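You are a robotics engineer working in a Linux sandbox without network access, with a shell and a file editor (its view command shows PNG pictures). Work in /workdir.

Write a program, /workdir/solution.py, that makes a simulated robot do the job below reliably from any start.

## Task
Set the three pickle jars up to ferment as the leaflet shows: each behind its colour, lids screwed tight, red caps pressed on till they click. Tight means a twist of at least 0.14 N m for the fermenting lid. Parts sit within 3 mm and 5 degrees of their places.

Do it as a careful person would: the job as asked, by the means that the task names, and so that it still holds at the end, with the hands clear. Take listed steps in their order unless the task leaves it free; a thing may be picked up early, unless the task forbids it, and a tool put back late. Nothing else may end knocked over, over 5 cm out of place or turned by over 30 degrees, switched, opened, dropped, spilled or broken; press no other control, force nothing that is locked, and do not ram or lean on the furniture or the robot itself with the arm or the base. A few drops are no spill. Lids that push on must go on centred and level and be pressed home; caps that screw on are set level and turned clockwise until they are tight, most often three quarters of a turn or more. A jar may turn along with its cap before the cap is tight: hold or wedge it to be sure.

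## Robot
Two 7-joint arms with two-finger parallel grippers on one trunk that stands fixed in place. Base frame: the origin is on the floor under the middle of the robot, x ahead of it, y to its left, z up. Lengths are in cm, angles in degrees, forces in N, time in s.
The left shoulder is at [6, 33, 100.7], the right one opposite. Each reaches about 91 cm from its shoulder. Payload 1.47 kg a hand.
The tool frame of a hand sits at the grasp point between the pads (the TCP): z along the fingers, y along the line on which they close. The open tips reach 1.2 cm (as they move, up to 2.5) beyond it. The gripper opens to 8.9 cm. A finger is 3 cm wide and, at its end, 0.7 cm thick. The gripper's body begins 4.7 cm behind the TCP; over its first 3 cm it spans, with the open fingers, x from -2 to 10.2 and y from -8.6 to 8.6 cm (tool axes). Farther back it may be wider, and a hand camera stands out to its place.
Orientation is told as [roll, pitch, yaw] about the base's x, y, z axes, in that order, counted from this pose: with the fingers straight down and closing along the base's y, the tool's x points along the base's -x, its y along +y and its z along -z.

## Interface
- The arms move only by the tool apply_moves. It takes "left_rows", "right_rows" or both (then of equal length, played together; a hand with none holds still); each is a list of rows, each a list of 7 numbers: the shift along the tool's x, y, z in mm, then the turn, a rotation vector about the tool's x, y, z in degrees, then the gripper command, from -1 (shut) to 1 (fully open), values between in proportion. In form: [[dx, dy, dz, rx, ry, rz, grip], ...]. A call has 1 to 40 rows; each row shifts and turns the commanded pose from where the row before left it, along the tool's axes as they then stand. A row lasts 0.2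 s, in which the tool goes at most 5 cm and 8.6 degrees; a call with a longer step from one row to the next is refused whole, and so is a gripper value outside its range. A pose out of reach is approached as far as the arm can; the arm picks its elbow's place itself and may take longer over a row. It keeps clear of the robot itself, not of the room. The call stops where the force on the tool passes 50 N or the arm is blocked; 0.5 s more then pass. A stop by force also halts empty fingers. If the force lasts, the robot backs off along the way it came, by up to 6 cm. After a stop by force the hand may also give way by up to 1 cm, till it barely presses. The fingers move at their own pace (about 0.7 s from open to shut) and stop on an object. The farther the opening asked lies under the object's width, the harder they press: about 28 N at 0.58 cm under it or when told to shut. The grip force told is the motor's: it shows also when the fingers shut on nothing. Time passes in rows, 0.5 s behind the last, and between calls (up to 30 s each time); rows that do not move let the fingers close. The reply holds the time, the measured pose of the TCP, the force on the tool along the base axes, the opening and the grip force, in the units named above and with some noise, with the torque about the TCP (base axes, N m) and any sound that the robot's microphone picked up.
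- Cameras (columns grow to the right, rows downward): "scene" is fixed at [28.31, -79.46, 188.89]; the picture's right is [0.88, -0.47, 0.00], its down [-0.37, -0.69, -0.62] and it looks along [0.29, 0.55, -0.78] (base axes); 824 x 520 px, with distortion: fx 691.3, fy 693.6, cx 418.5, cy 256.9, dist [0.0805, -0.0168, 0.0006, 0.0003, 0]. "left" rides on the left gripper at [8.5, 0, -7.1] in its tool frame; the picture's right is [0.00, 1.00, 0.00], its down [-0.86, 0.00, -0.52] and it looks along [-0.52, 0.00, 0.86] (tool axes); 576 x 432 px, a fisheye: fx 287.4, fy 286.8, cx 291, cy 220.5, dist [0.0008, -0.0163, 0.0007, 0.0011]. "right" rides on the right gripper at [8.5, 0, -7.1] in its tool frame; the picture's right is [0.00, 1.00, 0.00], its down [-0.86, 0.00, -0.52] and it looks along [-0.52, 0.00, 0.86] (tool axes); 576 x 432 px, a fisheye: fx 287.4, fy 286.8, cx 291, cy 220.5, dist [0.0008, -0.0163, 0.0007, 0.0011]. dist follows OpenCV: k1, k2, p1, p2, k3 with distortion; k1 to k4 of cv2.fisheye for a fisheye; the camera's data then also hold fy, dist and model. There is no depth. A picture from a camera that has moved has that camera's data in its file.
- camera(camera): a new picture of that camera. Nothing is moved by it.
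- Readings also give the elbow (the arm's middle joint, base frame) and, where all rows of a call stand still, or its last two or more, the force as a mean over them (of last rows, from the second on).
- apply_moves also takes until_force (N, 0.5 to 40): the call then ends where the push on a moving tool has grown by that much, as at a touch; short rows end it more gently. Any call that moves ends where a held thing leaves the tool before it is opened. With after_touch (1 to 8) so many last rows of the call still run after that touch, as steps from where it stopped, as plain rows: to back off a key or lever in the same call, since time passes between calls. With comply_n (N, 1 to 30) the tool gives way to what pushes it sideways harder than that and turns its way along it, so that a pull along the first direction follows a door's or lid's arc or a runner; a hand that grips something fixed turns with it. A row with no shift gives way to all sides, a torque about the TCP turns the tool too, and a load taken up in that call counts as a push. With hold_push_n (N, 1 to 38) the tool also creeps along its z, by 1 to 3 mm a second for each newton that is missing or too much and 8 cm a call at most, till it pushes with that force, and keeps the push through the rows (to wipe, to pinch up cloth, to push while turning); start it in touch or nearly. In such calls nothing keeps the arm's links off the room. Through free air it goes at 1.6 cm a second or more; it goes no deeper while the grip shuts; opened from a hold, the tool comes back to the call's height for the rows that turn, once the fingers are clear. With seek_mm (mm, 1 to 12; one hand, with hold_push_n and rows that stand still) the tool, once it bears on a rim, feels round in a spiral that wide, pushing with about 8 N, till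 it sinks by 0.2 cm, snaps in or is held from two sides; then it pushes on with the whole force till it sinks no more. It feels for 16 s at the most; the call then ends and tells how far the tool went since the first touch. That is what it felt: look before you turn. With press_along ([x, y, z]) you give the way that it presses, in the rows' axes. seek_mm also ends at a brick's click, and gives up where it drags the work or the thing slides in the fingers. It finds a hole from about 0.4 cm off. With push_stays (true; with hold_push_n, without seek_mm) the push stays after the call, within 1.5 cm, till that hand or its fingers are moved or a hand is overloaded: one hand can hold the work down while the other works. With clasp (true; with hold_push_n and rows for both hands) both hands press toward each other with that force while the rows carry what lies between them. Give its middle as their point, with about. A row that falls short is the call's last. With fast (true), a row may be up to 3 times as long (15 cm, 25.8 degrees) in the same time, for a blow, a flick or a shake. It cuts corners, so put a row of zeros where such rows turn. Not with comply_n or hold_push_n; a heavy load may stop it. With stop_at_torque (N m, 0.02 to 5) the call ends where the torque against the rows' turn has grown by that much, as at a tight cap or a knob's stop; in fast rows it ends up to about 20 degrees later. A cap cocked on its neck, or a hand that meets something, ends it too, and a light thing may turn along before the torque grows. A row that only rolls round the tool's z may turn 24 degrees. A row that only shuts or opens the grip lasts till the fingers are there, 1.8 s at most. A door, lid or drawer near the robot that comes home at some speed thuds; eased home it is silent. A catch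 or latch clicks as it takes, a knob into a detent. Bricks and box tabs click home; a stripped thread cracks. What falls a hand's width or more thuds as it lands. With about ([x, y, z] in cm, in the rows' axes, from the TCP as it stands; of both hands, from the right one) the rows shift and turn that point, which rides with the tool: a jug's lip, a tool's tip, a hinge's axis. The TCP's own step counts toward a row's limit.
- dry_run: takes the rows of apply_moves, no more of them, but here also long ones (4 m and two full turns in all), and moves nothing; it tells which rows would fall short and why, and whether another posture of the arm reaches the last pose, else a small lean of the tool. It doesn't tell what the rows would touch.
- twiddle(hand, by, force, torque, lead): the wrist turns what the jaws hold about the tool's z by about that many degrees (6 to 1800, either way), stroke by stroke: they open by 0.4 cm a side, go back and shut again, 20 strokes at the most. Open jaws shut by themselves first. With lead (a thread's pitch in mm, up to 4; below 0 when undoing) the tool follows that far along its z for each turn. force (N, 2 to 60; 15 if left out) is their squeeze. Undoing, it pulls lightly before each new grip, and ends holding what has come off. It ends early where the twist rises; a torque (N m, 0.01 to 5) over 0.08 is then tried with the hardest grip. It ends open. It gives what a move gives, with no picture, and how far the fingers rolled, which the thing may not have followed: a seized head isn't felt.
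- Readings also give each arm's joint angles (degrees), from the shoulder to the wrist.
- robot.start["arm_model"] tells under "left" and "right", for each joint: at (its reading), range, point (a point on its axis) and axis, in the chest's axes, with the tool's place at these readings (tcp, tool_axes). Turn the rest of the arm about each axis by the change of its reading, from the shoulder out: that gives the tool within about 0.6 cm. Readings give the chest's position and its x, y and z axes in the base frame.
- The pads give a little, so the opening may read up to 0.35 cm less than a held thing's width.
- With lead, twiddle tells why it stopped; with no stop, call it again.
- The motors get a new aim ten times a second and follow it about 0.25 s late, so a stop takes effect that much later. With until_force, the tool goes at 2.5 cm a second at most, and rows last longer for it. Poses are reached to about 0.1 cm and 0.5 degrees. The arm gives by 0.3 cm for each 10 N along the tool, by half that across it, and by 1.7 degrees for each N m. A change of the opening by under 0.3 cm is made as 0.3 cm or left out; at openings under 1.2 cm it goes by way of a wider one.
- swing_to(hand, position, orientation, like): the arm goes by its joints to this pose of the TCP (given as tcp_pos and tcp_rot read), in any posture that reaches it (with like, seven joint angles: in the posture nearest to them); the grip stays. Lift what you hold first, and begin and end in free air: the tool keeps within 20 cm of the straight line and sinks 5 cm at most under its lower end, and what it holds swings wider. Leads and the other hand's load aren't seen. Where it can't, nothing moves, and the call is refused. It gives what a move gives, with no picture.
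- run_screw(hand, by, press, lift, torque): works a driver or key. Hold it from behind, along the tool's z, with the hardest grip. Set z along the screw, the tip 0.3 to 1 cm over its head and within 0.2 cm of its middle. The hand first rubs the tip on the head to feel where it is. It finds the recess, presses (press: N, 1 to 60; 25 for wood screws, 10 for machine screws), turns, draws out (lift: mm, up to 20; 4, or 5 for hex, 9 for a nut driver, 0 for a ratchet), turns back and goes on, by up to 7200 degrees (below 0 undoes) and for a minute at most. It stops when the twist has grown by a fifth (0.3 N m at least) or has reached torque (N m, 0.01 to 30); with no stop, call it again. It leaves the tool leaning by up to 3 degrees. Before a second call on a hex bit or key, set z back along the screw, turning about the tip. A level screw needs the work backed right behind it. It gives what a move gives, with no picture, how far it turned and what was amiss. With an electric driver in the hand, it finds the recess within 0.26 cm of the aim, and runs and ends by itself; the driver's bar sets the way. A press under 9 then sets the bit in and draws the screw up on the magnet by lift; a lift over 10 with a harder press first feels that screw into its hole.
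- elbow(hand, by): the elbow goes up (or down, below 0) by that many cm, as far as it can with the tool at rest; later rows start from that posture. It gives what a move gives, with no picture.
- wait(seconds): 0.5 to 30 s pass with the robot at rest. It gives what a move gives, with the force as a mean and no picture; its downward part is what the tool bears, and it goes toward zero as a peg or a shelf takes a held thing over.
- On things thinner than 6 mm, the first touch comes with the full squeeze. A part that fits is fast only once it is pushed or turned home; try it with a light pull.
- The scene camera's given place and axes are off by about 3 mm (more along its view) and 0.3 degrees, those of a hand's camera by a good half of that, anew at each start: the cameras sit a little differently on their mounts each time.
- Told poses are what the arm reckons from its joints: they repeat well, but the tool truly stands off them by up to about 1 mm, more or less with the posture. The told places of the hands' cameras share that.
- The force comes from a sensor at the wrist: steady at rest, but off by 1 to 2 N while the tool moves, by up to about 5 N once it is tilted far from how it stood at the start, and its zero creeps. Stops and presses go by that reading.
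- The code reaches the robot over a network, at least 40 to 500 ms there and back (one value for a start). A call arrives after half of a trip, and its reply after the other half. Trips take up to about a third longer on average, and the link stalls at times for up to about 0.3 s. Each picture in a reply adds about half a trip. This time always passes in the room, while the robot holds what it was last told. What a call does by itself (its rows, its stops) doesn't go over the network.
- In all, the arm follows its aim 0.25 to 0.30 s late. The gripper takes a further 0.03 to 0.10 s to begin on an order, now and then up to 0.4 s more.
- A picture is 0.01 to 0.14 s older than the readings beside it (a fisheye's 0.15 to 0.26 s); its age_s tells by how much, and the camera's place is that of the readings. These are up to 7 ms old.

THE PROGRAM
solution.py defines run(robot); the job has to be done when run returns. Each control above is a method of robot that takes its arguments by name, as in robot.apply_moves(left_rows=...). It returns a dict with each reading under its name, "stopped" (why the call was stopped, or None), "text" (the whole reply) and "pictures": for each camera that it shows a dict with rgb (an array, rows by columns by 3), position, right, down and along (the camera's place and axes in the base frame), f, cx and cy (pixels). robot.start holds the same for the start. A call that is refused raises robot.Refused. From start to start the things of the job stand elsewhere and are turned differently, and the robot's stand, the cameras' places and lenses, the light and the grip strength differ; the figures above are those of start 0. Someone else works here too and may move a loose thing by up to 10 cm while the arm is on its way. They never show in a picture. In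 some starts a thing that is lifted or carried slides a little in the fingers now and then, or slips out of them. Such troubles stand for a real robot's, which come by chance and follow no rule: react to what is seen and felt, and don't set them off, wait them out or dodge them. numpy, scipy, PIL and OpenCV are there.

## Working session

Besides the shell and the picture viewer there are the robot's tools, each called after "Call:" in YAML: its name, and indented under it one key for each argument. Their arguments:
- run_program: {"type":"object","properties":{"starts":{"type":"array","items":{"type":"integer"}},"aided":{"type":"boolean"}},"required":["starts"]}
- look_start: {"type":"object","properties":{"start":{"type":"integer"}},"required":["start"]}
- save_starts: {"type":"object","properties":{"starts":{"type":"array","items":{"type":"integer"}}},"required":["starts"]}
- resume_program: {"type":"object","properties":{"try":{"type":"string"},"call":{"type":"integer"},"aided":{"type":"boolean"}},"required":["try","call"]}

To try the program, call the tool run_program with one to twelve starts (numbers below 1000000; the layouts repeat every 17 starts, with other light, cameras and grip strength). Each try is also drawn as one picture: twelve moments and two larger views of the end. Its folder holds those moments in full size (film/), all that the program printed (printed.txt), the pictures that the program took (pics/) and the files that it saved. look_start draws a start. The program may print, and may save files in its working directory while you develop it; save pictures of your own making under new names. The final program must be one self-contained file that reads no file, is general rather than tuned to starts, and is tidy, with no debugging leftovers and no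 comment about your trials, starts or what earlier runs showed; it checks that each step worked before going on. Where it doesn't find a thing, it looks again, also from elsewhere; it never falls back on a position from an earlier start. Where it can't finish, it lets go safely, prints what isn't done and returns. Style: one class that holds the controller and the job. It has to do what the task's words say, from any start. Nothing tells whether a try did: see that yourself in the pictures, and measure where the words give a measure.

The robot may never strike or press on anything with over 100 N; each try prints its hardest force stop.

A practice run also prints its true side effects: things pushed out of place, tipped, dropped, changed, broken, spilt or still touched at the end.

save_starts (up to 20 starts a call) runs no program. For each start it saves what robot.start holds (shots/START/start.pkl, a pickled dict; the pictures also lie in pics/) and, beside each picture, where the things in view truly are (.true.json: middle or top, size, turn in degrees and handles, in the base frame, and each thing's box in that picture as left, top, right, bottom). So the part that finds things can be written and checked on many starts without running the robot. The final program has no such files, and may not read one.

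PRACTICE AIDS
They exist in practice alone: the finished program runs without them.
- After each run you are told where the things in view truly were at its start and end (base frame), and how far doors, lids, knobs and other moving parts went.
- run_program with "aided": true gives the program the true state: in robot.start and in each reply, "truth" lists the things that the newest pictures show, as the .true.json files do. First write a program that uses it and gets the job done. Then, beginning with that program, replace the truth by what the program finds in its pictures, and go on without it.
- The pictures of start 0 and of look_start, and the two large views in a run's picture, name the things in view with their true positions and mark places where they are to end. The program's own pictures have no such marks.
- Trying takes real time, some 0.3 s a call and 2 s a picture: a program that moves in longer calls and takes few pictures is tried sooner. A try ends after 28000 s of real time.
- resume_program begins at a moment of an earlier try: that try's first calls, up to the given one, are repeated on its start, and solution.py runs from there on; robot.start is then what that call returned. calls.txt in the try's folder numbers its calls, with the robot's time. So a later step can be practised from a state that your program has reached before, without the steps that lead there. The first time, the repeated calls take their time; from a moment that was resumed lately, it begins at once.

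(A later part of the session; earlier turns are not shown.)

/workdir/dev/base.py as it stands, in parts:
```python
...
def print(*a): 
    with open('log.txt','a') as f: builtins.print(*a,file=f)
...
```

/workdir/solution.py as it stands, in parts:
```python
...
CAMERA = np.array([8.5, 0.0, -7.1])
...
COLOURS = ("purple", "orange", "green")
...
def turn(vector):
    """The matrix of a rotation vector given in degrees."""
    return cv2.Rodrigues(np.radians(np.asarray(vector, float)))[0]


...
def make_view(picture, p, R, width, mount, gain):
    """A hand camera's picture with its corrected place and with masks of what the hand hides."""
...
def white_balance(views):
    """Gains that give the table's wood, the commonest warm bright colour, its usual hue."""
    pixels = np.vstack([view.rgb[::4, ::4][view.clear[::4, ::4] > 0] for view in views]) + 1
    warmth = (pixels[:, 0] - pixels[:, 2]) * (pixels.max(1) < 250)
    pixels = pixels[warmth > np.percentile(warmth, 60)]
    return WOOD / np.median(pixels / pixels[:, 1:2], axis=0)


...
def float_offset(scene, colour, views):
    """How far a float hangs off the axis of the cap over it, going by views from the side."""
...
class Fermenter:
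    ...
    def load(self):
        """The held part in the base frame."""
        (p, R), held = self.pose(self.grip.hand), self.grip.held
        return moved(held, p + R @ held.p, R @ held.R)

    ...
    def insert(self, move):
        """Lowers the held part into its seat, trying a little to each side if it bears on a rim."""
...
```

```bash
cd /workdir && sed -n 1125,1500p solution.py
```

```text
        presses.append((cost + (lean / 18) ** 2, hand, tip, R))
    return min(presses, key=lambda press: press[0])[1:]


def read_stack(scene, colour, views):
    """How many parts are stacked at a colour; it takes clearer signs to raise the count than to keep it."""
    for count in range(len(ORDER), 0, -1):
        top = seat(scene, colour, ORDER[count - 1])
        scores = [fit_resting(top, [view], rise=0.2).score for view in near_views(top, views, 5)]
        if max(scores, default=0) > (0.28 if count <= scene.built[colour] else 0.55):
            return count
    return 0


def float_offset(scene, colour, views):
    """How far a float hangs off the axis of the cap over it, going by views from the side."""
    directions, offsets = [], []
    for view in views:
        cap = fit_widely(seat(scene, colour, "cap"), [view])
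        if cap.score < LEAST_SCORE:
            raise RuntimeError("a cap is not in its place")
        centred = changed(cap, kind="float", capped=True, p=cap.p + (SEAT["float"] - SEAT["cap"]) * Z)
        directions.append(unit(np.cross(Z, cap.p - view.pos)))
        axes = turn(heading(directions[-1]) * Z)
        offsets.append((fit_pose(centred, [view], (1, 0, 0), (0, 0, 0), axes).p - cap.p) @ directions[-1])
    return np.linalg.lstsq(directions, offsets, rcond=1e-3)[0]


def find_loose(scene, kind, colour, count, views):
    """Up to count more parts of a kind on the table and the mats, or else on top of the stand or the rack."""
    known = [scene.stand] + scene.fixed + scene.loose
    found = search(kind, colour, count, views, [scene.table, scene.table + 1], known)
    if len(found) < count:
        shelves = [thing for thing in known if thing.kind in ("stand", "rack")]
        found += [part for part in search(kind, colour, count - len(found), views, [scene.table + 3.3], known + found)
                  if any(overlaps(moved(part, part.p - 4 * Z, part.R), shelf) for shelf in shelves)]
    return found


def read_scene(views, built):
    """All that the views show: the fixtures, how far each stack has got, and the loose parts."""
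    stands = search("stand", None, 1, views, [TABLE_HEIGHT], [])
    if not stands:
        return None
    table = stands[0].p[2]
    fixed = search("leaflet", None, 1, views, [table + 0.5], [])
    fixed += [moved(mat, np.r_[mat.p[:2], table], mat.R) for mat in search("mat", None, 2, views, [table], fixed)]
    fixed += search("rack", None, 1, views, [table + 1], fixed)
    scene = Record(table=table, floor=np.float32(table + 8 * cloth_heaps(views, table)), stand=stands[0],
                   fixed=fixed, loose=[], built=dict(built))
    for colour in COLOURS:
        scene.built[colour] = read_stack(scene, colour, views)
        jar = face_label(seat(scene, colour, "jar"), views, [seat(scene, other, "jar") for other in COLOURS])
        if scene.built[colour] == 1 and jar.sure and jar.R[:, 0] @ scene.stand.R[:, 0] < 0.5:
            scene.built[colour] = 0
            scene.loose.append(jar)
        elif scene.built[colour] == 0:
            scene.loose += find_loose(scene, "jar", colour, 1, views)
    scene.loose = [face_label(jar, views, scene.loose) for jar in scene.loose]
    for kind in ("lid", "cap", "float", "airlock"):
        count = sum(count <= ORDER.index(kind) for count in scene.built.values())
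        if count:
            rest = [without(view, scene.loose) for view in views] if kind == "airlock" else views
            scene.loose += [open_end_down(part, views) if kind == "float" and is_lying(part) else part
                            for part in find_loose(scene, kind, None, count, rest)]
    return scene

# ---------------------------------------------------------------- the controller and the job

TABLE_HEIGHT = 74.0
SIDE = {"left": 1, "right": -1}
# Rows of places from which the cameras look at the table: x and the hand's tilt.
SURVEYS = (((82, 20), (58, 25)), ((90, 32), (68, 18), (50, 35)), ((76, 10), (62, 40)))
# Steps forward and aside from which a seat is looked at, and at which a part is tried in it.
VANTAGES = ((-3.5, 0), (-3, 2), (-3, -2), (0, 0), (2.5, 0), (0, 3), (0, -3), (-7, 0), (-4, 6), (-4, -6),
            (-5, 9), (-5, -9))
PECKS = ((0, 0), (0.25, 0), (-0.25, 0), (0, 0.22), (0, -0.22), (0.5, 0), (-0.5, 0))
# The share of an outline that is worth having in sight.
ENOUGH_IN_SIGHT = {"stand": 0.2, "jar": 0.7, "lid": 0.35, "airlock": 0.7}
# Twists in N m at which a lid's stroke ends, and up to which it is then turned by small steps.
SNUG, TIGHT = 0.14, 0.27
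THREAD_PITCH = 0.4
# How far off centre a float may hang at each check, and the first and the widest lean that shifts it.
FLOAT_PLAY, FIRST_SWAY, WIDEST_SWAY = np.linspace(0.24, 0.28, 28), 2.5, 3.8
# The gap at which the pads let a float slide down between them and still guide it.
SLIDING_GAP = 0.1
TRIES = 14
EASY_POSTURE = np.array([-22.0, 15.0, 0.0, 90.0, 0.0, 55.0, 0.0])
STILL = [0.0] * 6


class Fermenter:
    """Finds the parts with the hand cameras and stacks them on the stand, kind by kind."""

    def __init__(self, robot):
        self.robot, self.reply, self.models = robot, robot.start, robot.start["arm_model"]
        self.aims = {hand: self.pose(hand) for hand in SIDE}
        self.opening = dict.fromkeys(SIDE, OPEN)
        self.mount, self.gain = {}, {}
        self.parked = set()
        self.scene = None
        self.grip = None
        self.finished = set()
        self.turned = dict.fromkeys(COLOURS, 0.0)
        self.mishaps = {kind: [] for kind in ORDER}
        self.heard = ""

    # ------------------------------------------------------------ readings and plain moves

    def pose(self, hand):
        R = Rotation.from_euler("xyz", self.reply[hand + "_tcp_rot"], degrees=True).as_matrix()
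        return np.array(self.reply[hand + "_tcp_pos"]), R @ TOOL_DOWN

    def force(self, hand):
        return np.array(self.reply[hand + "_contact_force"])

    def joints(self, hand):
        return np.array(self.reply[hand + "_joint angles"])

    def rows_through(self, hand, poses, speed, spin):
        (p, R), rows = self.aims[hand], []
        for next_p, next_R in poses:
            turning = turn_vector(R.T @ next_R)
            count = int(max(np.linalg.norm(next_p - p) / speed, np.linalg.norm(turning) / spin)) + 1
            for _ in range(count):
                rows.append([*(10 * (next_p - p) @ R / count), *(turning / count)])
                R = R @ turn(turning / count)
            p = next_p
        return rows

    def play(self, hand, rows, **options):
        """Sends rows to one arm and tells why they were cut short, if they were."""
        grip = float(np.clip(2 * self.opening[hand] / OPEN - 1, -1, 1))
        rows = [[float(value) for value in row] + [grip] for row in rows]
        for first in range(0, len(rows), 40):
            self.reply = self.robot.apply_moves(**{hand + "_rows": rows[first:first + 40]}, **options)
            self.heard += str(self.reply.get("heard", ""))
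            if self.reply["stopped"]:
                break
        return self.reply["stopped"]

    def move(self, hand, poses, speed=2.5, spin=8.0, settle=0, **options):
        """Moves through poses, at most so many cm and degrees in a row."""
        self.parked.discard(hand)
        stopped = self.play(hand, self.rows_through(hand, poses, speed, spin) + [STILL] * settle, **options)
        self.aims[hand] = self.pose(hand) if stopped or self.fell_short() else poses[-1]
        return stopped

    def fell_short(self):
        return any("out of reach" in key for key in self.reply)

    def shift(self, hand, by, **options):
        p, R = self.aims[hand]
        return self.move(hand, [(p + by, R)], **options)

    def jaws(self, hand, opening):
        self.opening[hand] = min(opening, OPEN)
        self.play(hand, [STILL])
        return self.reply[hand + "_width"]

    def travel(self, hand, p, R):
        """Brings a hand to a pose in free air, if need be from a fresh posture; the other keeps out of the way."""
        self.rest(but=hand)
        for _ in range(2):
            self.fly(hand, p, R)
            if self.is_off(hand, p, R, 0.2) and not self.is_off(hand, p, R, 2.0):
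                self.aims[hand] = self.pose(hand)
                self.move(hand, [(p, R)], speed=1.0, settle=1)
            if not self.is_off(hand, p, R, 0.5):
                return
            self.park(hand)
        raise RuntimeError(f"the {hand} hand fell short of its goal")

    def style(self, hand):
        if not self.grip or self.grip.hand != hand:
            return EMPTY
        return WITH_JAR if self.grip.held.kind == "jar" else LOADED

    def hand_cloud(self, hand):
        """Points on the hand and its load, in the tool frame."""
        load = [] if self.style(hand) is EMPTY else solids(self.grip.held)
        return np.vstack([hand_points(round(self.reply[hand + "_width"], 1)), *load])

    def fly(self, hand, p, R):
        """Goes toward a pose, keeping the hand and its load over everything; with a jar, slowly and by feel."""
        maps = obstacles(self.scene) if self.scene else np.full((*GRID, len(MARGINS)), TABLE_HEIGHT + 15)
        poses = route(hand, self.aims[hand], (p, R), self.hand_cloud(hand), maps, self.style(hand))
        if self.style(hand) is WITH_JAR:
            stopped = self.move(hand, poses, settle=1, until_force=3.0)
        else:
            stopped = self.move(hand, poses[:1] + poses[::2] + poses[-2:], settle=1)
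        if stopped:
            raise RuntimeError(f"the {hand} hand was stopped on its way: {stopped}")
        if np.linalg.norm(self.force(hand)) > 10:
            self.shift(hand, 3 * Z)
            raise RuntimeError(f"the {hand} hand touched something on its way")

    def is_off(self, hand, p, R, within):
        now_p, now_R = self.pose(hand)
        return np.linalg.norm(now_p - p) > within or np.linalg.norm(turn_vector(now_R.T @ R)) > 4 * within

    def trim(self, hand, point, goal, within=0.04):
        """Nudges the hand sideways till a point of the tool frame is plumb over a goal."""
        for _ in range(4):
            p, R = self.pose(hand)
            miss = (goal - p - R @ point) * [1, 1, 0]
            if np.linalg.norm(miss) < within:
                break
            self.play(hand, [[*(7 * miss @ R), 0, 0, 0], STILL])

    def swing(self, hand, p, R, like=EASY_POSTURE):
        """Takes an arm by its joints to a pose, in a given posture; tells whether there was a way."""
        angles = Rotation.from_matrix(R @ TOOL_DOWN).as_euler("xyz", degrees=True).tolist()
        try:
            self.reply = self.robot.swing_to(hand=hand, position=p.tolist(), orientation=angles, like=like.tolist())
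        except self.robot.Refused:
            return False
        self.aims[hand] = self.pose(hand)
        return True

    def raised(self, hand, joints):
        """Joint angles with the shoulder and the elbow lifted till the hand is high over the table."""
        def lowest(angles):
            p, R = tool_at(self.models[hand], self.reply, angles)
            return p[2] + (self.hand_cloud(hand) @ R[2]).min()

        for _ in range(40):
            if lowest(joints) < TABLE_HEIGHT + 30:
                joints = max((joints + step * np.eye(7)[k] for step, k in product((2, -2), (1, 3))), key=lowest)
        return joints

    def swing_by_stops(self, hand, p, R):
        """Swings into the easy posture; where there is no way at once, by stops on the way."""
        for share in (0.25, 0.33, 0.5, 0.5):
            if self.swing(hand, p, R):
                return
            joints = self.raised(hand, (1 - share) * self.joints(hand) + share * EASY_POSTURE)
            self.swing(hand, *tool_at(self.models[hand], self.reply, joints), joints)
        raise RuntimeError(f"the {hand} arm does not get to its resting place")

    def park(self, hand, high_up=False):
        """Brings an arm to its resting place, and there into an easy posture; a jar stays upright."""
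        p, R = np.array([61.0, 56.0 * SIDE[hand], 104.0]), aim(22 * SIDE[hand], 10)
        if self.style(hand) is WITH_JAR:
            now = self.aims[hand][1]
            R = turn((heading(R[:, 1]) - heading(now[:, 1])) * Z) @ now
            self.fly(hand, p, R)
            if not self.is_flipped(hand):
                self.swing(hand, p, R)
        else:
            if not high_up:
                self.fly(hand, p, aim(22 * SIDE[hand], 60) if self.is_flipped(hand) else R)
            self.swing_by_stops(hand, p, R)
        self.parked.add(hand)

    def is_flipped(self, hand):
        """Whether the forearm is turned over or the wrist is bent back."""
        return abs(self.joints(hand)[4]) > 90 or self.joints(hand)[5] < 0

    def rest(self, but=None):
        for hand in set(SIDE) - {but} - self.parked:
            self.park(hand)

    def unwind(self):
        """Parks an arm that has wound itself up."""
        for hand in set(SIDE) - self.parked:
            if abs(self.joints(hand)[2]) > 40 or self.is_flipped(hand):
                self.park(hand)

    # ------------------------------------------------------------ looking

    def snapshot(self, hand):
        picture = self.robot.camera(camera=hand)["pictures"][hand]
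        return picture, *self.pose(hand), self.reply[hand + "_width"]

    def look(self, hand):
        return make_view(*self.snapshot(hand), self.mount[hand], self.gain[hand])

    def sweep(self, rows):
        """Pictures of the whole table; the first sweep also calibrates the cameras."""
        views = []
        height = 110.0 if self.scene and max(self.scene.built.values()) > 2 else 106.0
        for hand, columns in (("right", [-40, -22, -4]), ("left", [50, 32, 14])):
            shots = []
            for x, tilt in rows:
                for y in columns:
                    p, R = np.array([x, y, height]) - aim(0, tilt) @ CAMERA, aim(0, tilt)
                    while posture(hand, p, R)[0] > LONGEST_STRETCH - 1:
                        p -= X
                    self.travel(hand, p, R)
                    if self.opening[hand] < OPEN:
                        self.jaws(hand, OPEN)
                    shots.append(self.snapshot(hand))
                columns.reverse()
            if hand not in self.mount:
                raw = [make_view(*shot, np.zeros(6), 1.0) for shot in shots]
                self.mount[hand], self.gain[hand] = mount_error(raw), white_balance(raw)
            views += [make_view(*shot, self.mount[hand], self.gain[hand]) for shot in shots]
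        return views

    def look_at_stand(self, offset, tilt, hand=None):
        """A view from a place in the stand's frame, by the hand that is at work unless one is named."""
        stand = self.scene.stand
        hand = hand or min(SIDE, key=lambda hand: hand in self.parked)
        R = aim(heading(stand.p - SHOULDER[hand]), tilt)
        self.travel(hand, stand.p + stand.R @ offset - R @ CAMERA, R)
        self.jaws(hand, OPEN)
        return self.look(hand)

    def survey(self, least):
        """Finds everything anew, by at least so many sweeps and by more while something is missing."""
        built = self.scene.built if self.scene else dict.fromkeys(COLOURS, 0)
        views = [self.look_at_stand(40 * Z, 25)] if self.scene else []
        for count, rows in enumerate(SURVEYS, 1):
            views += self.sweep(rows)
            scene = read_scene(views, built) if count >= least else None
            if scene:
                self.scene = scene
                found = len(scene.loose) + sum(scene.built.values())
                doubts = count == 1 and not all(getattr(part, "sure", True) for part in scene.loose)
                if found == len(ORDER) * len(COLOURS) and not doubts:
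                    break
        if not scene:
            raise RuntimeError("the stand is not to be seen")
        if not all(scene.built[colour] or colour in [part.colour for part in scene.loose] for colour in COLOURS):
            raise RuntimeError("a jar is not to be seen")

    def still_holds(self):
        return self.reply[self.grip.hand + "_width"] > 2 * RADIUS[self.grip.held.kind] - 0.55

    def look_with_load(self, views, lead=0.1):
        """Adds a view to some others, and measures in them how the held part sits in the fingers."""
        if not self.still_holds():
            raise RuntimeError(f"the {self.grip.held.kind} has slipped")
        views.append(self.look(self.grip.hand))
        self.grip.held = fit_held(self.grip.as_taken, views, lead)

    def past_load(self, view):
        held = self.grip.held
        return without(view, [moved(held, view.p + view.R @ held.p, view.R @ held.R)])

    def load(self):
        """The held part in the base frame."""
        (p, R), held = self.pose(self.grip.hand), self.grip.held
        return moved(held, p + R @ held.p, R @ held.R)

    # ------------------------------------------------------------ taking and setting down

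    def close_on(self, hand, kind):
        """Shuts the fingers on a part; they open again if they do not stop at its width."""
        width, before = 2 * RADIUS[kind], self.opening[hand]
        if abs(self.jaws(hand, width - 0.9) - width + 0.1) > 0.4:
            self.jaws(hand, before)
            raise RuntimeError(f"the fingers did not close on the {kind}")

    def pick(self, grasp):
        hand, part, width = grasp.hand, grasp.part, 2 * RADIUS[grasp.part.kind]
        p, R = grasp_pose(grasp)
        rise = min(np.vstack(solids(part))[:, 2].max() + 1.5 - (p + hand_points(width) @ R.T)[:, 2].min(), 7.0)
        self.travel(hand, p + rise * Z, R)
        self.jaws(hand, width + grasp.room)
        views = [self.look(hand)]
        confirm(part, views, 0.8 * LEAST_SCORE)
        p, R = grasp_pose(grasp)
        if self.move(hand, [(p + (rise - 1) * Z, R), (p, R)], speed=0.5, settle=1, until_force=6):
            raise RuntimeError(f"something is in the way of the fingers at the {part.kind}")
        views.append(self.look(hand))
        confirm(part, views, 0.45 * LEAST_SCORE)
        self.trim(hand, 0 * Z, grasp_pose(grasp)[0], within=0.1)
        tare = self.force(hand)[2]
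        self.close_on(hand, part.kind)
        p, R = self.pose(hand)
        held = moved(part, turn(grasp.skew * Z) @ (part.p - p) @ R * [1, 0, 1], grasp.held.R)
        self.grip = Record(hand=hand, part=part, held=held, as_taken=held, view=views[-1], tare=tare,
                           cost=0.0, skew=0, turned_back=False)
        self.scene.loose = others(self.scene, part)
```

```bash
cd /workdir && sed -n 1500,1818p solution.py; cat dev/src/z_debug.py
```

```text
        self.scene.loose = others(self.scene, part)

    def lift(self, by):
        """Raises the hand a little; the opening, and for a jar the weight, tell whether its part came along."""
        self.shift(self.grip.hand, by * Z, speed=0.5, settle=2)
        weight = self.grip.tare - self.force(self.grip.hand)[2]
        return self.still_holds() and (self.grip.held.kind != "jar" or weight > 1.8)

    def carry(self, p, R):
        self.travel(self.grip.hand, *tool_pose(self.grip.held, p, R))

    def lower(self, z, force):
        """Lowers the held part to a height or till it bears; tells how far over that height it is."""
        speed = 0.06 if self.grip.held.kind == "cap" else 0.2
        self.shift(self.grip.hand, (z - self.load().p[2]) * Z, speed=speed, until_force=force)
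        return self.load().p[2] - z

    def let_go(self, room=JAW_ROOM):
        """Opens the fingers and lifts them off the part."""
        hand, part, self.grip = self.grip.hand, self.load(), None
        width = self.jaws(hand, 2 * RADIUS[part.kind] + room)
        p, R = self.pose(hand)
        tips = p + np.vstack(finger_pieces(width)) @ R.T
        self.shift(hand, (np.vstack(solids(part))[:, 2].max() + 1.5 - tips[:, 2].min()) * Z, speed=1.0, settle=1)
        return part

    def land(self, place):
        """Lowers the held part onto the free place under it and lets go."""
        slack = 1.2 if self.grip.held.score > LEAST_SCORE else 3.5
        if all(self.lower(place.p[2] - 0.4, force) > slack for force in (2.0, 3.5)):
            self.shift(self.grip.hand, Z)
            self.scene.fixed.append(moved(self.grip.part, place.p, place.R))
            raise RuntimeError("something is in the way at the free place")
        part = self.let_go()
        self.scene.loose.append(changed(part, p=np.r_[part.p[:2], place.p[2]], R=place.R, settled=True))

    def set_down(self, place):
        """Carries the held part to a free place and leaves it there."""
        over = place.p + (0.9 if self.grip.held.kind == "jar" else 3.8) * Z
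        self.carry(over, place.R)
        self.look_with_load([], lead=0.15)
        self.carry(over, place.R)
        self.land(place)

    def put_away(self):
        """Frees a hand. A jar goes back, or onto the nearest level ground if it has slid or cannot get back."""
        grip = self.grip
        if not self.still_holds():
            return self.let_go()
        self.look_with_load([], lead=0.15)
        if grip.held.kind == "jar":
            stranded = grip.turned_back or np.linalg.norm(grip.held.p - grip.as_taken.p) > 0.8
            place, grip.turned_back = nearest_rest(self.scene, grip, self.load() if stranded else grip.part), True
            if np.linalg.norm((place.p - self.load().p)[:2]) < 0.3:
                return self.land(place)
            self.lift(0.6)
        else:
            self.lift(1.5)
            self.unwind()
            place = move_to_free_place(self.scene, grip.part, [grip], anywhere=True) or grip.part
        return self.set_down(place)

    # ------------------------------------------------------------ seating the parts

    def measure_top(self, colour, views):
        """The part that bears the next one at a colour, or the empty pocket, as the views show it."""
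        count, top = self.scene.built[colour], bearer(self.scene, colour)
        jars = [seat(self.scene, other, "jar") for other in COLOURS if other != colour and self.scene.built[other]]
        views = [without(self.past_load(view), jars if count < 2 else []) for view in views]
        if count and not is_shown(top, views):
            return top
        seen = fit_widely(top, views)
        if seen.score < 0.6 * LEAST_SCORE:
            raise RuntimeError(f"the {top.kind} is not where it was")
        if count:
            return seen
        self.scene.stand = seen
        return seat(self.scene, colour, "jar")

    def vantage(self, p, R, target):
        """A small, free step from a pose of the tool after which the camera sees a target past the load."""
        hand, view, maps = self.grip.hand, self.past_load(self.grip.view), obstacles(self.scene)
        forward, steps = unit(np.cross(Z, R[:, 1])), []
        for (ahead, aside), up in product(VANTAGES, (0.0, 2.5) if target.kind == "stand" else (1.5, 4.0)):
            step = ahead * forward + aside * R[:, 1]
            step += max(depths(maps, p + step + self.hand_cloud(hand) @ R.T)[0] + 0.7, up) * Z
            edges = np.vstack(list(outline(target, (p + step + R @ CAMERA - target.p) @ target.R).values()))
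            local = (target.p + edges[:, 0] @ target.R.T - p - step) @ R
            excess = max(posture(hand, p + step, R)[0] - LONGEST_STRETCH, 0)
            seen = min(visible(view, view.p + local @ view.R.T).mean(), ENOUGH_IN_SIGHT[target.kind])
            steps.append((0.02 * step[2] + 0.007 * len(steps) + excess - seen, step))
        return min(steps, key=lambda pair: pair[0])[1]

    def line_up(self, move, lead):
        """The place just over its seat for the held part, going by what the hand's camera shows of both."""
        kind, views = self.grip.held.kind, []
        over = seat(self.scene, move.colour, kind, TOUCH).p + Z
        for offset in (self.vantage(*tool_pose(self.grip.held, over, move.R), bearer(self.scene, move.colour)), 0 * Z):
            self.carry(over + offset, move.R)
            self.look_with_load(views, lead)
            top = self.measure_top(move.colour, views)
            over[:2] = top.p[:2]
            if kind == "jar":
                move.R = top.R
        if self.grip.held.score < 0.15:
            raise RuntimeError(f"the {kind} has shifted in the fingers")
        return over - 0.3 * Z

    def insert(self, move):
        """Lowers the held part into its seat, trying a little to each side if it bears on a rim."""
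        hand, kind = self.grip.hand, self.grip.held.kind
        beyond = 0.0 if kind == "float" else 0.4
        for lead, pecks in ((0.1, PECKS[:1]), (0.04, PECKS), (0.04, PECKS)):
            over = self.line_up(move, lead)
            goal, sideways = seat(self.scene, move.colour, kind, RELEASE).p[2], self.aims[hand][1][:, 1]
            for forward, aside in pecks:
                spot = over + forward * np.cross(Z, sideways) + aside * sideways
                self.move(hand, [tool_pose(self.grip.held, spot, move.R)], speed=0.3, settle=1)
                self.trim(hand, self.grip.held.p, spot)
                if any(self.lower(goal - beyond, force) < beyond + 0.6 for force in (3.0, 5.0)):
                    return
                self.shift(hand, (over[2] - self.load().p[2]) * Z, speed=0.5)
        raise RuntimeError(f"the {kind} does not go into its seat")

    def press(self, hand, most, click=False):
        """Pushes straight down, by steps, up to a force or a click, and then eases off."""
        self.play(hand, [STILL] * 2)
        (start, R), rest, self.heard = self.pose(hand), self.force(hand), ""
        for _ in range(16):
            push, p = self.force(hand) - rest, self.pose(hand)[0]
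            if push[2] > most - 1 or (click and self.clicked()) or p[2] < start[2] - 1.0:
                break
            aside = (0.5 * (start - p) + 0.04 * push) * [1, 1, 0]
            if self.shift(hand, aside - min(0.4, (most - push[2]) / 12) * Z, speed=0.2, settle=2):
                break
        self.move(hand, [(np.r_[start[:2], self.pose(hand)[0][2]], R)], speed=0.3, settle=1)
        return self.clicked()

    def clicked(self):
        return "snap" in self.heard or "click" in self.heard

    def seat_part(self, move):
        hand, kind = self.grip.hand, self.grip.held.kind
        self.insert(move)
        self.finished.discard((move.colour, kind))
        if kind == "lid":
            self.turned[move.colour] = 0.0
        if kind == "airlock":
            self.press(hand, 8)
        if kind == "cap" and self.press(hand, 26, click=True):
            self.finished.add((move.colour, "cap"))
        self.heard = ""
        if kind == "float":
            self.jaws(hand, 2 * RADIUS[kind] + SLIDING_GAP)
        self.let_go()
        self.scene.built[move.colour] += 1
        seen = fit_widely(seat(self.scene, move.colour, kind, RELEASE if kind == "lid" else SEAT), [self.look(hand)])
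        if seen.score < 0.6 * LEAST_SCORE or "thud" in self.heard:
            raise RuntimeError(f"the {kind} does not show in its seat")
        if kind == "jar" and label_contrast(seen, [self.look_at_stand((0, -14, 26), 53)], []) < LABEL_CONTRAST:
            raise RuntimeError("the jar's label does not show in front")

    def twist(self, hand, axis):
        """The torque on the resting hand about the upright line through a point."""
        lever = (self.pose(hand)[0] - axis) / 100
        return self.reply[hand + "_ft_torque"][2] + np.cross(lever, self.force(hand))[2]

    def turn_tight(self, hand, axis, rest, room):
        """Turns the gripped lid on by small steps; tells whether it came to bear the tight twist."""
        (p, R), angle = self.aims[hand], 0.0
        while angle < room:
            angle += np.clip(25 * (TIGHT - self.twist(hand, axis) + rest) - 2, 1.0, 3.0)
            self.move(hand, [(axis + turn(-angle * Z) @ (p - axis), turn(-angle * Z) @ R)], settle=5)
            if self.twist(hand, axis) - rest > TIGHT:
                return True
        return False

    def tighten(self, colour):
        """Screws a lid down in strokes till the twist shows that it is tight."""
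        lid = seat(self.scene, colour, "lid", RELEASE)
        stroke = best_stroke(self.scene, colour, set(SIDE) - self.parked)
        hand, width, first = stroke.hand, 2 * RADIUS["lid"], stroke.spins[0]

        def at(spin, rise=0.0):
            sunk = THREAD_PITCH * min(self.turned[colour] + first - spin, 360) / 360
            return tool_pose(stroke.held, lid.p + (rise - sunk) * Z, turn(spin * Z))

        self.travel(hand, *at(first, 4.0))
        self.jaws(hand, width + JAW_ROOM)
        views = []
        for rise in (3.0, 0.0):
            views.append(self.look(hand))
            seen = fit_resting(lid, views, rise=0.3)
            if agreement(seen, views[-1:]) < LEAST_SCORE:
                raise RuntimeError("the lid is not on its jar")
            lid.p[:2] = seen.p[:2]
            if self.move(hand, [at(first, rise), at(first)], speed=0.5, settle=1, until_force=6):
                raise RuntimeError("something is in the way of the fingers at the lid")
        for _ in range(int(1000 / (first - stroke.spins[-1]))):
            self.move(hand, [at(first)], settle=6)
            rest, before = self.twist(hand, lid.p), self.pose(hand)[1]
            self.close_on(hand, "lid")
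            snug = self.move(hand, [at(spin, -0.1) for spin in stroke.spins[:-1]], spin=5.1, stop_at_torque=SNUG)
            angle = (30 - turn_vector(self.pose(hand)[1] @ before.T)[2]) % 360 - 30
            tight = snug and self.turn_tight(hand, lid.p, rest, min(first - stroke.spins[-1] - angle, 30))
            self.jaws(hand, width + JAW_ROOM)
            if tight:
                self.finished.add((colour, "lid"))
                self.shift(hand, 4 * Z)
                return
            self.move(hand, [at(spin) for spin in stroke.spins[::-1] if first - spin < angle + 5])
            self.turned[colour] += angle
        raise RuntimeError("the lid does not get tight")

    def press_cap(self, colour):
        """Presses a cap home with the tips of the shut fingers."""
        cap = seat(self.scene, colour, "cap")
        hand, tip, R = best_press(self.scene, colour)
        self.travel(hand, cap.p + (HEIGHT["cap"] + 3) * Z - tip, R)
        self.jaws(hand, OPEN)
        cap = fit_widely(cap, [self.look(hand)])
        if cap.score < LEAST_SCORE:
            raise RuntimeError("the cap is not on its airlock")
        self.jaws(hand, 0.0)
        top = cap.p + HEIGHT["cap"] * Z - tip
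        self.move(hand, [(top + Z, R), (top - 0.5 * Z, R)], speed=0.3, until_force=3)
        clicked = self.press(hand, 40, click=True)
        self.shift(hand, 3 * Z)
        if not clicked:
            raise RuntimeError("the cap did not click")
        self.finished.add((colour, "cap"))

    def sway(self, colour, toward, by):
        """Leans a stack a little by its cap and lets it settle back, which shifts its float the other way."""
        cap = seat(self.scene, colour, "cap")
        options = grasps(cap, seat_maps(self.scene, cap, colour), pads_along=toward)
        if not options:
            return
        self.pick(options[0])
        edge = seat(self.scene, colour, "jar").p + 2.3 * toward
        (p, R), leaning = self.aims[self.grip.hand], turn(by * np.cross(Z, toward))
        self.move(self.grip.hand, [(edge + leaning @ (p - edge), leaning @ R)], speed=0.2, settle=3)
        self.let_go(room=3.0)

    # ------------------------------------------------------------ the job

    def undone(self):
        """What is left to do, in the leaflet's order: a colour, a kind and whether it is in place."""
        return [(colour, kind, self.scene.built[colour] > rank) for rank, kind in enumerate(ORDER)
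                for colour in COLOURS if self.scene.built[colour] <= rank
                or (kind in ("lid", "cap") and (colour, kind) not in self.finished)]

    def step(self):
        self.unwind()
        tasks = self.undone()
        kind = tasks[0][1]
        for colour, other, in_place in tasks:
            if other == kind and in_place:
                return self.tighten(colour) if kind == "lid" else self.press_cap(colour)
        for part in self.scene.loose:
            part.mishaps = self.mishaps[part.kind]
        move = next_move(self.scene, kind)
        if not move:
            raise RuntimeError(f"there is no way to bring the next {kind} to its seat")
        try:
            self.pick(move.grasp)
            if not self.lift(0.9):
                raise RuntimeError(f"the {move.grasp.part.kind} did not come up")
            return self.seat_part(move) if move.colour else self.set_down(move)
        except RuntimeError:
            move.grasp.part.mishaps.append((move.grasp.hand, move.grasp.lean))
            raise

    def free_hands(self):
        """Sets down what is still held and takes the hands away, high over whatever may have moved."""
        if self.grip:
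            self.put_away()
        if self.scene:
            self.scene.floor = np.maximum(self.scene.floor, np.float32(self.scene.table + 11))
        self.rest()

    def inspect(self):
        """Checks the finished stacks from two sides and centres their floats; tells where that failed."""
        angles, before = dict.fromkeys(COLOURS, FIRST_SWAY), {}
        for play in FLOAT_PLAY:
            views = [self.look_at_stand((-13 * SIDE[hand], -15, 28), 60, hand) for hand in SIDE]
            offsets = {colour: float_offset(self.scene, colour, views) for colour in COLOURS}
            astray = [colour for colour in COLOURS if np.linalg.norm(offsets[colour]) > play]
            self.rest()
            if not astray or play == FLOAT_PLAY[-1]:
                return astray
            for colour in astray:
                if colour in before:
                    came = (before[colour] - offsets[colour]) @ unit(before[colour])
                    angles[colour] = min(angles[colour] + 0.6 * (0.25 - came), WIDEST_SWAY)
                before[colour] = offsets[colour]
                self.sway(colour, unit(offsets[colour]), angles[colour])

    def run(self):
        for hand in SIDE:
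            self.park(hand, high_up=True)
        for attempt in range(TRIES + 1):
            try:
                self.free_hands()
                if attempt < TRIES:
                    self.survey(1 if attempt < 2 else 2)
                    while self.undone():
                        self.step()
                    astray = " and ".join(self.inspect())
                    return print(f"Not done: float off centre at {astray}" if astray else "All three jars are set up.")
            except (RuntimeError, self.robot.Refused) as trouble:
                print("Trouble:", trouble)
        left = self.undone() if self.scene else [(colour, "jar", False) for colour in COLOURS]
        print("Not done:", ", ".join(f"{kind} at {colour} not {'fast' if there else 'in place'}"
                                     for colour, kind, there in left))


def run(robot):
    Fermenter(robot).run()


# ================================================================ development logging
import pickle, builtins, traceback, time as _time
np.set_printoptions(precision=2, suppress=True, linewidth=200)
_S = Record(truth=[], n=0, looks=[], calls=0, quiet=0, k=0, all={}, first=1)
def _log(*a):
    with open("log.txt", "a") as f: builtins.print(*a, file=f)
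def print(*a):
    _log("PRINT", *a); builtins.print(str(" ".join(map(str, a)))[-110:])
_NAME = {'cap':'dust cap','float':'airlock float','lid':'fermenting lid','airlock':'airlock','stand':'jar stand','purple':'red cabbage jar','orange':'carrot jar','green':'gherkin jar'}
def _err(part):
    C = [t for t in _S.truth if t['name'] == _NAME.get(part.colour or part.kind)]
    s = f"{part.colour or ''}{part.kind} {middle(part)} sc {getattr(part,'score',0):.2f} tilt {angle_between(part.R[:,2],Z):.1f}"
    if not C: return s
    t = min(C, key=lambda t: np.linalg.norm(t['centre'] - middle(part)))
    return s + f" ERR {middle(part) - t['centre']} ttilt {t['tilt']}" + (f" dyaw {wrap(heading(part.R[:,0]) - t['yaw']):.1f}" if part.kind in ('jar', 'stand') else f" tyaw {t['yaw']}")
class _Robot:
    def __init__(s, r): s.r = r; s.start = r.start; s.Refused = r.Refused
    def __getattr__(s, name):
        def call(**kw):
            _S.calls += 1
            try: L = getattr(s.r, name)(**kw)
            except s.Refused as e: _log("  REFUSED", name, e); raise
            if name == 'camera':
                _S.truth = L.get('truth') or []; _S.n = _S.calls; _S.k += 1
                for t in _S.truth: _S.all[t['name'], round(t['centre'][0]), round(t['centre'][1])] = t
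                return L
            h = kw.get('hand') or ('left' if 'left_rows' in kw else 'right')
            extra = {k[:50]: str(v)[:70] for k, v in L.items() if not k.startswith(('left_', 'right_', 'chest')) and k not in ('text', 'truth', 'pictures', 'time', 'stopped') and 'joints allow' not in k and 'stopped' not in k}
            _log(f"  .{_S.calls} t{L['time']:.0f} {name[:2]} {h[0]}{len(kw.get(h+'_rows',[]))}", *[f"{k[:5]}={v}" for k, v in kw.items() if np.isscalar(v) and k != 'hand'], np.array(L[h+'_tcp_pos']), L[h+'_tcp_rot'], 'F', L[h+'_contact_force'], 'T', L[h+'_ft_torque'], 'w', L[h+'_width'], 'q', [round(q) for q in L[h+'_joint angles']], (L['stopped'] or '')[8:100], extra or '')
            if WATCH and L[h+'_tcp_pos'][2] > 90:
                T = s.r.camera(camera=h).get('truth'); _S.calls += 1; _S.k += 1
                near = [t for t in T if np.linalg.norm(np.subtract(t['centre'], L[h+'_tcp_pos'])[:2]) < 3 and t['centre'][2] > 78]
                _log('    WATCH', *[f"{t['name'][-5:]} {t['centre']} t{t['tilt']} y{t['yaw']:.0f}" for t in near])
            return L
        return call
def _wrap_method(name, before=None, after=None):
    f = getattr(Fermenter, name)
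    def g(self, *a, **k):
        if before: _log(name.upper(), before(self, *a, **k))
        r = f(self, *a, **k)
        if after:
            t = after(self, r, *a, **k)
            if t: _log(' ' + name, t)
        return r
    setattr(Fermenter, name, g)
def _wrap_function(name, after):
    f = globals()[name]
    def g(*a, **k):
        r = f(*a, **k); t = after(r, *a, **k)
        if t: _log(' ' + name, f'#{_S.n}', t)
        return r
    globals()[name] = g
def _keep(tag, part, views, start=None):
    _S.looks.append((tag, part, [v.n for v in views], start, _S.truth))
def _fit_resting(r, part, views, rise=0.5):
    if not _S.quiet:
        _keep('rest', r, views, part); return _err(r) + f" moved {r.p - part.p}"
_fit_widely = fit_widely
def fit_widely(part, views, *a, **k):
    _S.quiet += 1; r = _fit_widely(part, views, *a, **k); _S.quiet -= 1
    if not _S.quiet: _log(' fw', f'#{_S.n}', _fit_resting(r, part, views))
    return r
def _fit_held(r, held, views, *a):
    view = views[-1]
    w = moved(r, view.p + view.R @ r.p, view.R @ r.R); _keep('held', w, [view], held)
    return _err(w) + f" slid {r.p - held.p} {turn_vector(r.R @ held.R.T)[1]:.1f}"
_shots = {}
def _make_view(r, picture, p, R, width, mount, gain):
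    r.n = picture['n']; _shots[r.n] = ({k: v for k, v in picture.items() if k != 'rgb'}, p, R, width, mount, gain)
_wrap_function('fit_resting', _fit_resting); _wrap_function('fit_held', _fit_held); _wrap_function('make_view', _make_view)
_read_scene = read_scene
def read_scene(views, *a):
    _S.quiet = 1; sc = _read_scene(views, *a); _S.quiet = 0
    if sc:
        _log('SCENE', [v.n for v in views], sc.built, *[f"\n    {p.colour or ''}{p.kind} {middle(p)} {p.score:.2f} {'L' * int(is_lying(p))} {getattr(p, 'sure', '')}" for p in [sc.stand] + sc.fixed + sc.loose])
        pickle.dump(sc, open(f'scene{"" if _S.first else _S.calls}.pkl', 'wb'))
        if _S.first and _S.all: pickle.dump(list(_S.all.values()), open('truth0.pkl', 'wb'))
        _S.first = 0
    return sc
def _snap(self, r, hand): r[0]['n'] = _S.n; r[0]['k'] = _S.k; r[0]['hand'] = hand
_wrap_method('snapshot', after=_snap)
_wrap_method('pick', lambda s, g: f"{g.part.colour or ''}{g.part.kind} {middle(g.part)} {g.hand} lean {g.lean} {g.skew or ''} cost {g.cost:.1f}")
_wrap_method('set_down', lambda s, m: f"{m.p}")
_wrap_method('line_up', lambda s, m, *a: m.colour)
_wrap_method('tighten', lambda s, c: c); _wrap_method('press_cap', lambda s, c: c); _wrap_method('press', lambda s, *a, **k: a)
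_wrap_method('turn_tight', after=lambda s, r, h, axis, rest, room: f"{r} {s.twist(h, axis) - rest:.2f} turned {[round(v) for v in s.turned.values()]} room {room:.0f}")
_wrap_method('lower', after=lambda s, r, *a, **k: f"{r:.2f} foot {s.load().p}")
def _step(s):
    pickle.dump({k: v for k, v in vars(s).items() if k not in ('robot', 'reply')}, open(f'state{_S.calls}.pkl', 'wb')) if STATES else 0
    return f'after call {_S.calls}'
_wrap_method('step', _step)
STATES = 0; RESUME = None; WATCH = 0
def run(robot):
    try:
        f = Fermenter(_Robot(robot))
        if RESUME:
            import zlib, base64
            vars(f).update(pickle.loads(zlib.decompress(base64.b64decode(RESUME))))
            try:
                while f.undone(): f.step()
            except RuntimeError as e: print('FAILED', e)
        else: f.run()
    except Exception: print("CRASH", traceback.format_exc())
    _shots[-1] = ({'k': _S.k},)
    pickle.dump((_shots, _S.looks), open('looks.pkl', 'wb')); _log('END cpu', _time.process_time())
_float_offset = float_offset
def float_offset(scene, colour, views):
    _S.quiet += 1; r = _float_offset(scene, colour, views); _S.quiet -= 1
    _log(' OFFSET', colour, (r[:2] * 10).round(1)); return r
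_wrap_method('sway', lambda s, *a: a)
```

```bash
cd /workdir && ls runs/038_start276/pics | tail -6; tail -5 runs/038_start276/calls.txt; f=$(ls runs/038_start276/pics/*.json | tail -1); cat $f; echo; sed -n 925,945p solution.py; sed -n 612,640p solution.py; cat dev/t30.py | head -40
```

```text
781_left.json
781_left.png
788_left.json
788_left.png
793_right.json
793_right.png
733 1560.0 s apply_moves
734 1560.9 s apply_moves
735 1561.0 s camera
736 1566.4 s apply_moves
737 1570.8 s swing_to
{"position": [53.54, -15.98, 101.75], "right": [0.4371, -0.8994, 0.0004], "down": [-0.7877, -0.383, -0.4826], "along": [0.4342, 0.2106, -0.8759], "f": 287.4, "cx": 291.0, "cy": 220.5, "fy": 286.8, "dist": [0.0008, -0.0163, 0.0007, 0.0011], "model": "fisheye", "age_s": 0.214}
TOUCH = {"jar": 3.4, "lid": 11.0, "airlock": 12.3, "float": 19.9, "cap": 19.9}
RELEASE = {"jar": 1.0, "lid": 10.0, "airlock": 10.5, "float": 18.1, "cap": 18.7}
SEAT = {"jar": 1.0, "lid": 9.6, "airlock": 10.5, "float": 15.0, "cap": 18.7}
# Manners of taking a lying part, plainest first: whether any hold will do, and how far askew the fingers are.
MANNERS = [*product([False], (0, 35, -35)), *product([True], (0, 25, -25, 42, -42))]
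NEIGHBOURHOOD = 14.0


def seat(scene, colour, kind, heights=SEAT):
    """A part in its place over the pocket behind a colour."""
    local = [POCKET_PITCH * (COLOURS.index(colour) - 1), POCKET_BACK, heights[kind]]
    return Record(kind=kind, colour=colour if kind == "jar" else None, stacked=True,
                  p=scene.stand.p + scene.stand.R @ local, R=scene.stand.R)


def bearer(scene, colour):
    """The thing that takes the next part at a colour."""
    count = scene.built[colour]
    return changed(seat(scene, colour, ORDER[min(count, 3) - 1]), with_lid=True) if count else scene.stand




def disc(radius):
    return cv2.getStructuringElement(cv2.MORPH_ELLIPSE, (2 * int(round(radius / CELL)) + 1,) * 2)


def fit_widely(part, views):
    """Fits an upright part whose height is known and whose place may be a little off."""
    best = fit_resting(part, views, rise=0.05)
    for offset in circle(0.7, 0.0, 6)[:, 0]:
        if best.score < 0.5:
            trial = fit_resting(moved(part, part.p + offset, part.R), views, rise=0.05)
            best = max(best, trial, key=lambda seen: seen.score)
    return best


def confirm(part, views, least):
    """Measures a loose part where it was last seen; the newest view has to show it."""
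    seen = fit_resting(part, views, rise=0.06)
    if agreement(seen, views[-1:]) < least or not right_colour(seen, views):
        raise RuntimeError(f"the {part.kind} is not where it was")
    part.p, part.R = seen.p, seen.R


def fit_held(held, views, lead):
    """The pose in the tool frame of a held part; another pose must beat the given one by a lead."""
    up, pads = views[-1].R[2], (finger_reach(views[-1].width) - 1.5) * Z
    axes = np.array([np.cross(Y, up), Y, up]).T
    views = [changed(view, pos=(view.pos - view.p) @ view.R, axes=view.axes @ view.R, p=0 * Z, R=np.eye(3))
# from the logs: float offset after release in the hand's axes, and the number of sways
import sys,re,glob,os,numpy as np
np.set_printoptions(precision=2,suppress=True,linewidth=170)
vec=lambda s:np.array(s.replace(',',' ').split(),float)
for a in sys.argv[1:]:
    rows=[];sw=[]
    for run in sorted(glob.glob('runs/'+a+'*')):
        txt=open(run+'/log.txt').read()
        for m in re.finditer(r' fw #\d+ float \[(.*?)\]',txt):
            pre=txt[:m.start()];air=vec(re.findall(r' fw #\d+ airlock \[(.*?)\]',pre)[-1])
            l=[x for x in pre.split('\n') if x.startswith('  .')][-1]
            from scipy.spatial.transform import Rotation
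            y=Rotation.from_euler('xyz',vec(re.findall(r'\[(.*?)\]',l)[1]),degrees=True).as_matrix()[:,1]
            d=(vec(m.group(1))-air)*10;lean=int(re.findall(r'PICK float .* lean (\d+)',pre)[-1])
            rows.append((d@np.cross([0,0,1],y),d@y,lean))
        tail=txt[txt.rindex('STEP after'):];sw.append(tail.count('PICK cap')-1)
    M=np.array(rows);print(a,len(M),'std',M[:,:2].std(0),'mean',M[:,:2].mean(0),'sways',sw);print('   aside',np.sort(M[:,1]).round(1))
```

```bash
cd /workdir && cat > dev/t40.py <<'EOF'
# measured float offsets in the last two pictures of run 038 against the rounded truth
import sys,glob,json,numpy as np,cv2
sys.path.insert(0,'/workdir')
import solution as S
from solution import *
np.set_printoptions(precision=2,suppress=True,linewidth=170)
# start: stand x,y,yaw ; per colour: jar, airlock, float, cap
T={276:((68.5,-3.0,-90),[(69.8,5.2,69.7,5.2,69.6,5.1,69.7,5.2),(69.7,-3.0,69.7,-3.0,69.5,-2.8,69.7,-3.0),(69.7,-11.2,69.7,-11.2,69.7,-11.2,69.7,-11.2)]),
277:((72.0,6.6,-88),[(72.9,14.9,72.9,14.8,72.7,15.0,72.9,14.8),(73.2,6.7,73.2,6.7,73.0,6.7,73.2,6.7),(73.4,-1.5,73.5,-1.5,73.3,-1.6,73.5,-1.5)]),
278:((68.0,16.2,-93),[(69.6,24.3,69.5,24.3,69.6,24.4,69.5,24.3),(69.2,16.1,69.2,16.1,69.2,16.1,69.2,16.1),(68.8,7.9,68.8,7.9,68.9,7.8,68.8,7.9)]),
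279:((66.9,12.7,-92),[(68.4,20.8,68.4,20.8,68.4,20.8,68.4,20.8),(68.1,12.7,68.1,12.7,68.0,12.7,68.1,12.7),(67.9,4.5,67.8,4.5,67.7,4.3,67.8,4.5)]),
280:((69.2,11.5,-85),[(69.7,19.8,69.7,19.8,69.6,19.8,69.7,19.8),(70.4,11.7,70.4,11.7,70.4,11.6,70.4,11.7),(71.2,3.5,71.2,3.5,71.1,3.4,71.2,3.5)]),
281:((66.8,7.6,-90),[(68.0,15.9,68.0,15.9,68.0,15.9,68.0,15.9),(68.0,7.6,68.0,7.7,68.0,7.6,68.0,7.7),(68.0,-0.5,68.0,-0.6,68.0,-0.6,68.0,-0.6)]),
282:((68.5,2.0,-90),[(69.7,10.3,69.7,10.3,69.6,10.3,69.7,10.3),(69.7,2.0,69.7,2.0,69.6,2.1,69.7,2.0),(69.7,-6.2,69.7,-6.2,69.7,-6.2,69.7,-6.2)]),
283:((66.7,6.1,-96),[(68.9,14.1,68.9,14.1,68.8,14.1,68.9,14.1),(67.9,6.0,67.9,6.0,67.9,6.0,67.9,6.0),(67.0,-2.2,67.0,-2.2,66.9,-2.1,67.0,-2.2)]),
284:((68.8,6.0,-93.6),[(70.5,14.2,70.4,14.2,70.4,14.2,70.4,14.2),(70.0,6.0,69.9,6.0,69.9,5.8,69.9,6.0),(69.5,-2.2,69.5,-2.3,69.3,-2.4,69.5,-2.3)]),
285:((71.9,7.7,-103),[(75.0,15.4,74.9,15.4,75.0,15.4,74.9,15.4),(73.1,7.4,73.1,7.4,73.0,7.4,73.1,7.4),(71.3,-0.6,71.2,-0.6,71.3,-0.5,71.2,-0.6)]),
286:((69.0,1.3,-99.4),[(71.6,9.2,71.6,9.2,71.6,9.2,71.6,9.2),(70.2,1.1,70.2,1.1,70.1,1.1,70.2,1.1),(68.9,-7.0,68.9,-7.0,68.9,-7.1,68.9,-7.0)]),
287:((67.8,6.2,-90),[(69.0,14.4,69.0,14.4,69.0,14.5,69.0,14.4),(69.0,6.2,69.0,6.2,69.0,6.4,69.0,6.2),(69.0,-2.0,69.0,-2.0,68.9,-2.1,69.0,-2.0)])}
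CAMR=np.array([[0,1,0],[-0.857,0,-0.515],[-0.515,0,0.857]])
def view(f):
    d=json.load(open(f)); d['rgb']=cv2.imread(f[:-4]+'png')[...,::-1]
    A=np.array([d[k] for k in('right','down','along')]); R=A.T@CAMR; p=np.array(d['position'])-R@CAMERA
    v=make_view(d,p,R,8.88,np.zeros(6),1.0)
    return make_view(d,p,R,8.88,np.zeros(6),white_balance([v]))
M=[]
for s,(st,rows) in T.items():
    fs=sorted(glob.glob(f'runs/038_start{s}/pics/*.json'))[-2:]
    views=[view(f) for f in fs]
    scene=Record(stand=Record(p=np.array([st[0],st[1],74.0]),R=turn(st[2]*Z)))
    for c,r in zip(COLOURS,rows):
        r=np.reshape(r,(4,2)); o=float_offset(scene,c,views)[:2]
        M.append([*o,*(r[2]-r[3]),*(r[2]-r[0]),*(r[1]-r[0])]); print(s,c,o*10,round(np.linalg.norm(o)*10,1),(r[2]-r[3])*10)
M=np.array(M)*10
for k in (0,1):
    a=np.polyfit(M[:,k],M[:,2+k],1); print('truth on measured',a,'resid',np.std(M[:,2+k]-np.polyval(a,M[:,k])),'raw',np.mean(M[:,2+k]-M[:,k]),np.std(M[:,2+k]-M[:,k]))
print('airlock - jar',M[:,6:].mean(0),M[:,6:].std(0))
EOF
export OMP_NUM_THREADS=1 OPENBLAS_NUM_THREADS=1; python3 dev/t40.py
```

```text
276 purple [-1.13 -1.49] 1.9 [-1. -1.]
276 orange [-2.01  1.39] 2.4 [-2.  2.]
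276 green [ 0.08 -0.17] 0.2 [0. 0.]
277 purple [-2.21  1.04] 2.4 [-2.  2.]
277 orange [-1.03  0.36] 1.1 [-2.  0.]
277 green [-1.71 -1.32] 2.2 [-2. -1.]
278 purple [-0.31  0.18] 0.4 [1. 1.]
278 orange [0.31 0.22] 0.4 [0. 0.]
278 green [ 0.91 -1.07] 1.4 [ 1. -1.]
279 purple [-0.86 -0.07] 0.9 [0. 0.]
279 orange [-1.04  0.29] 1.1 [-1.  0.]
279 green [-1.47 -1.5 ] 2.1 [-1. -2.]
280 purple [-0.55  0.01] 0.5 [-1.  0.]
280 orange [-0.17 -0.49] 0.5 [ 0. -1.]
280 green [-0.47 -1.23] 1.3 [-1. -1.]
281 purple [-0.35  0.38] 0.5 [0. 0.]
281 orange [-0.35 -0.5 ] 0.6 [ 0. -1.]
281 green [ 0.28 -0.47] 0.5 [0. 0.]
282 purple [-1.16 -0.44] 1.2 [-1.  0.]
282 orange [-0.25  0.11] 0.3 [-1.  1.]
282 green [0.1  0.26] 0.3 [0. 0.]
283 purple [-1.42 -0.62] 1.6 [-1.  0.]
283 orange [0.25 0.39] 0.5 [0. 0.]
283 green [-0.97  1.1 ] 1.5 [-1.  1.]
284 purple [-0.4   0.18] 0.4 [0. 0.]
284 orange [-0.75 -1.6 ] 1.8 [ 0. -2.]
284 green [-1.07 -1.73] 2.0 [-2. -1.]
285 purple [ 0.46 -0.71] 0.8 [1. 0.]
285 orange [-1.11  0.18] 1.1 [-1.  0.]
285 green [0.44 0.22] 0.5 [1. 1.]
286 purple [-0.36  0.36] 0.5 [0. 0.]
286 orange [-0.97 -0.14] 1.0 [-1.  0.]
286 green [ 0.1  -0.43] 0.4 [ 0. -1.]
287 purple [-0.51  0.79] 0.9 [0. 1.]
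287 orange [0.29 2.02] 2.0 [0. 2.]
287 green [-0.08 -0.72] 0.7 [-1. -1.]
truth on measured [0.98 0.03] resid 0.5000065638480083 raw 0.04150529926343781 0.5003323465562891
truth on measured [1.   0.09] resid 0.45918350965885285 raw 0.08909183570560629 0.4591992755845714
airlock - jar [-0.17 -0.06] [0.44 0.33]
```

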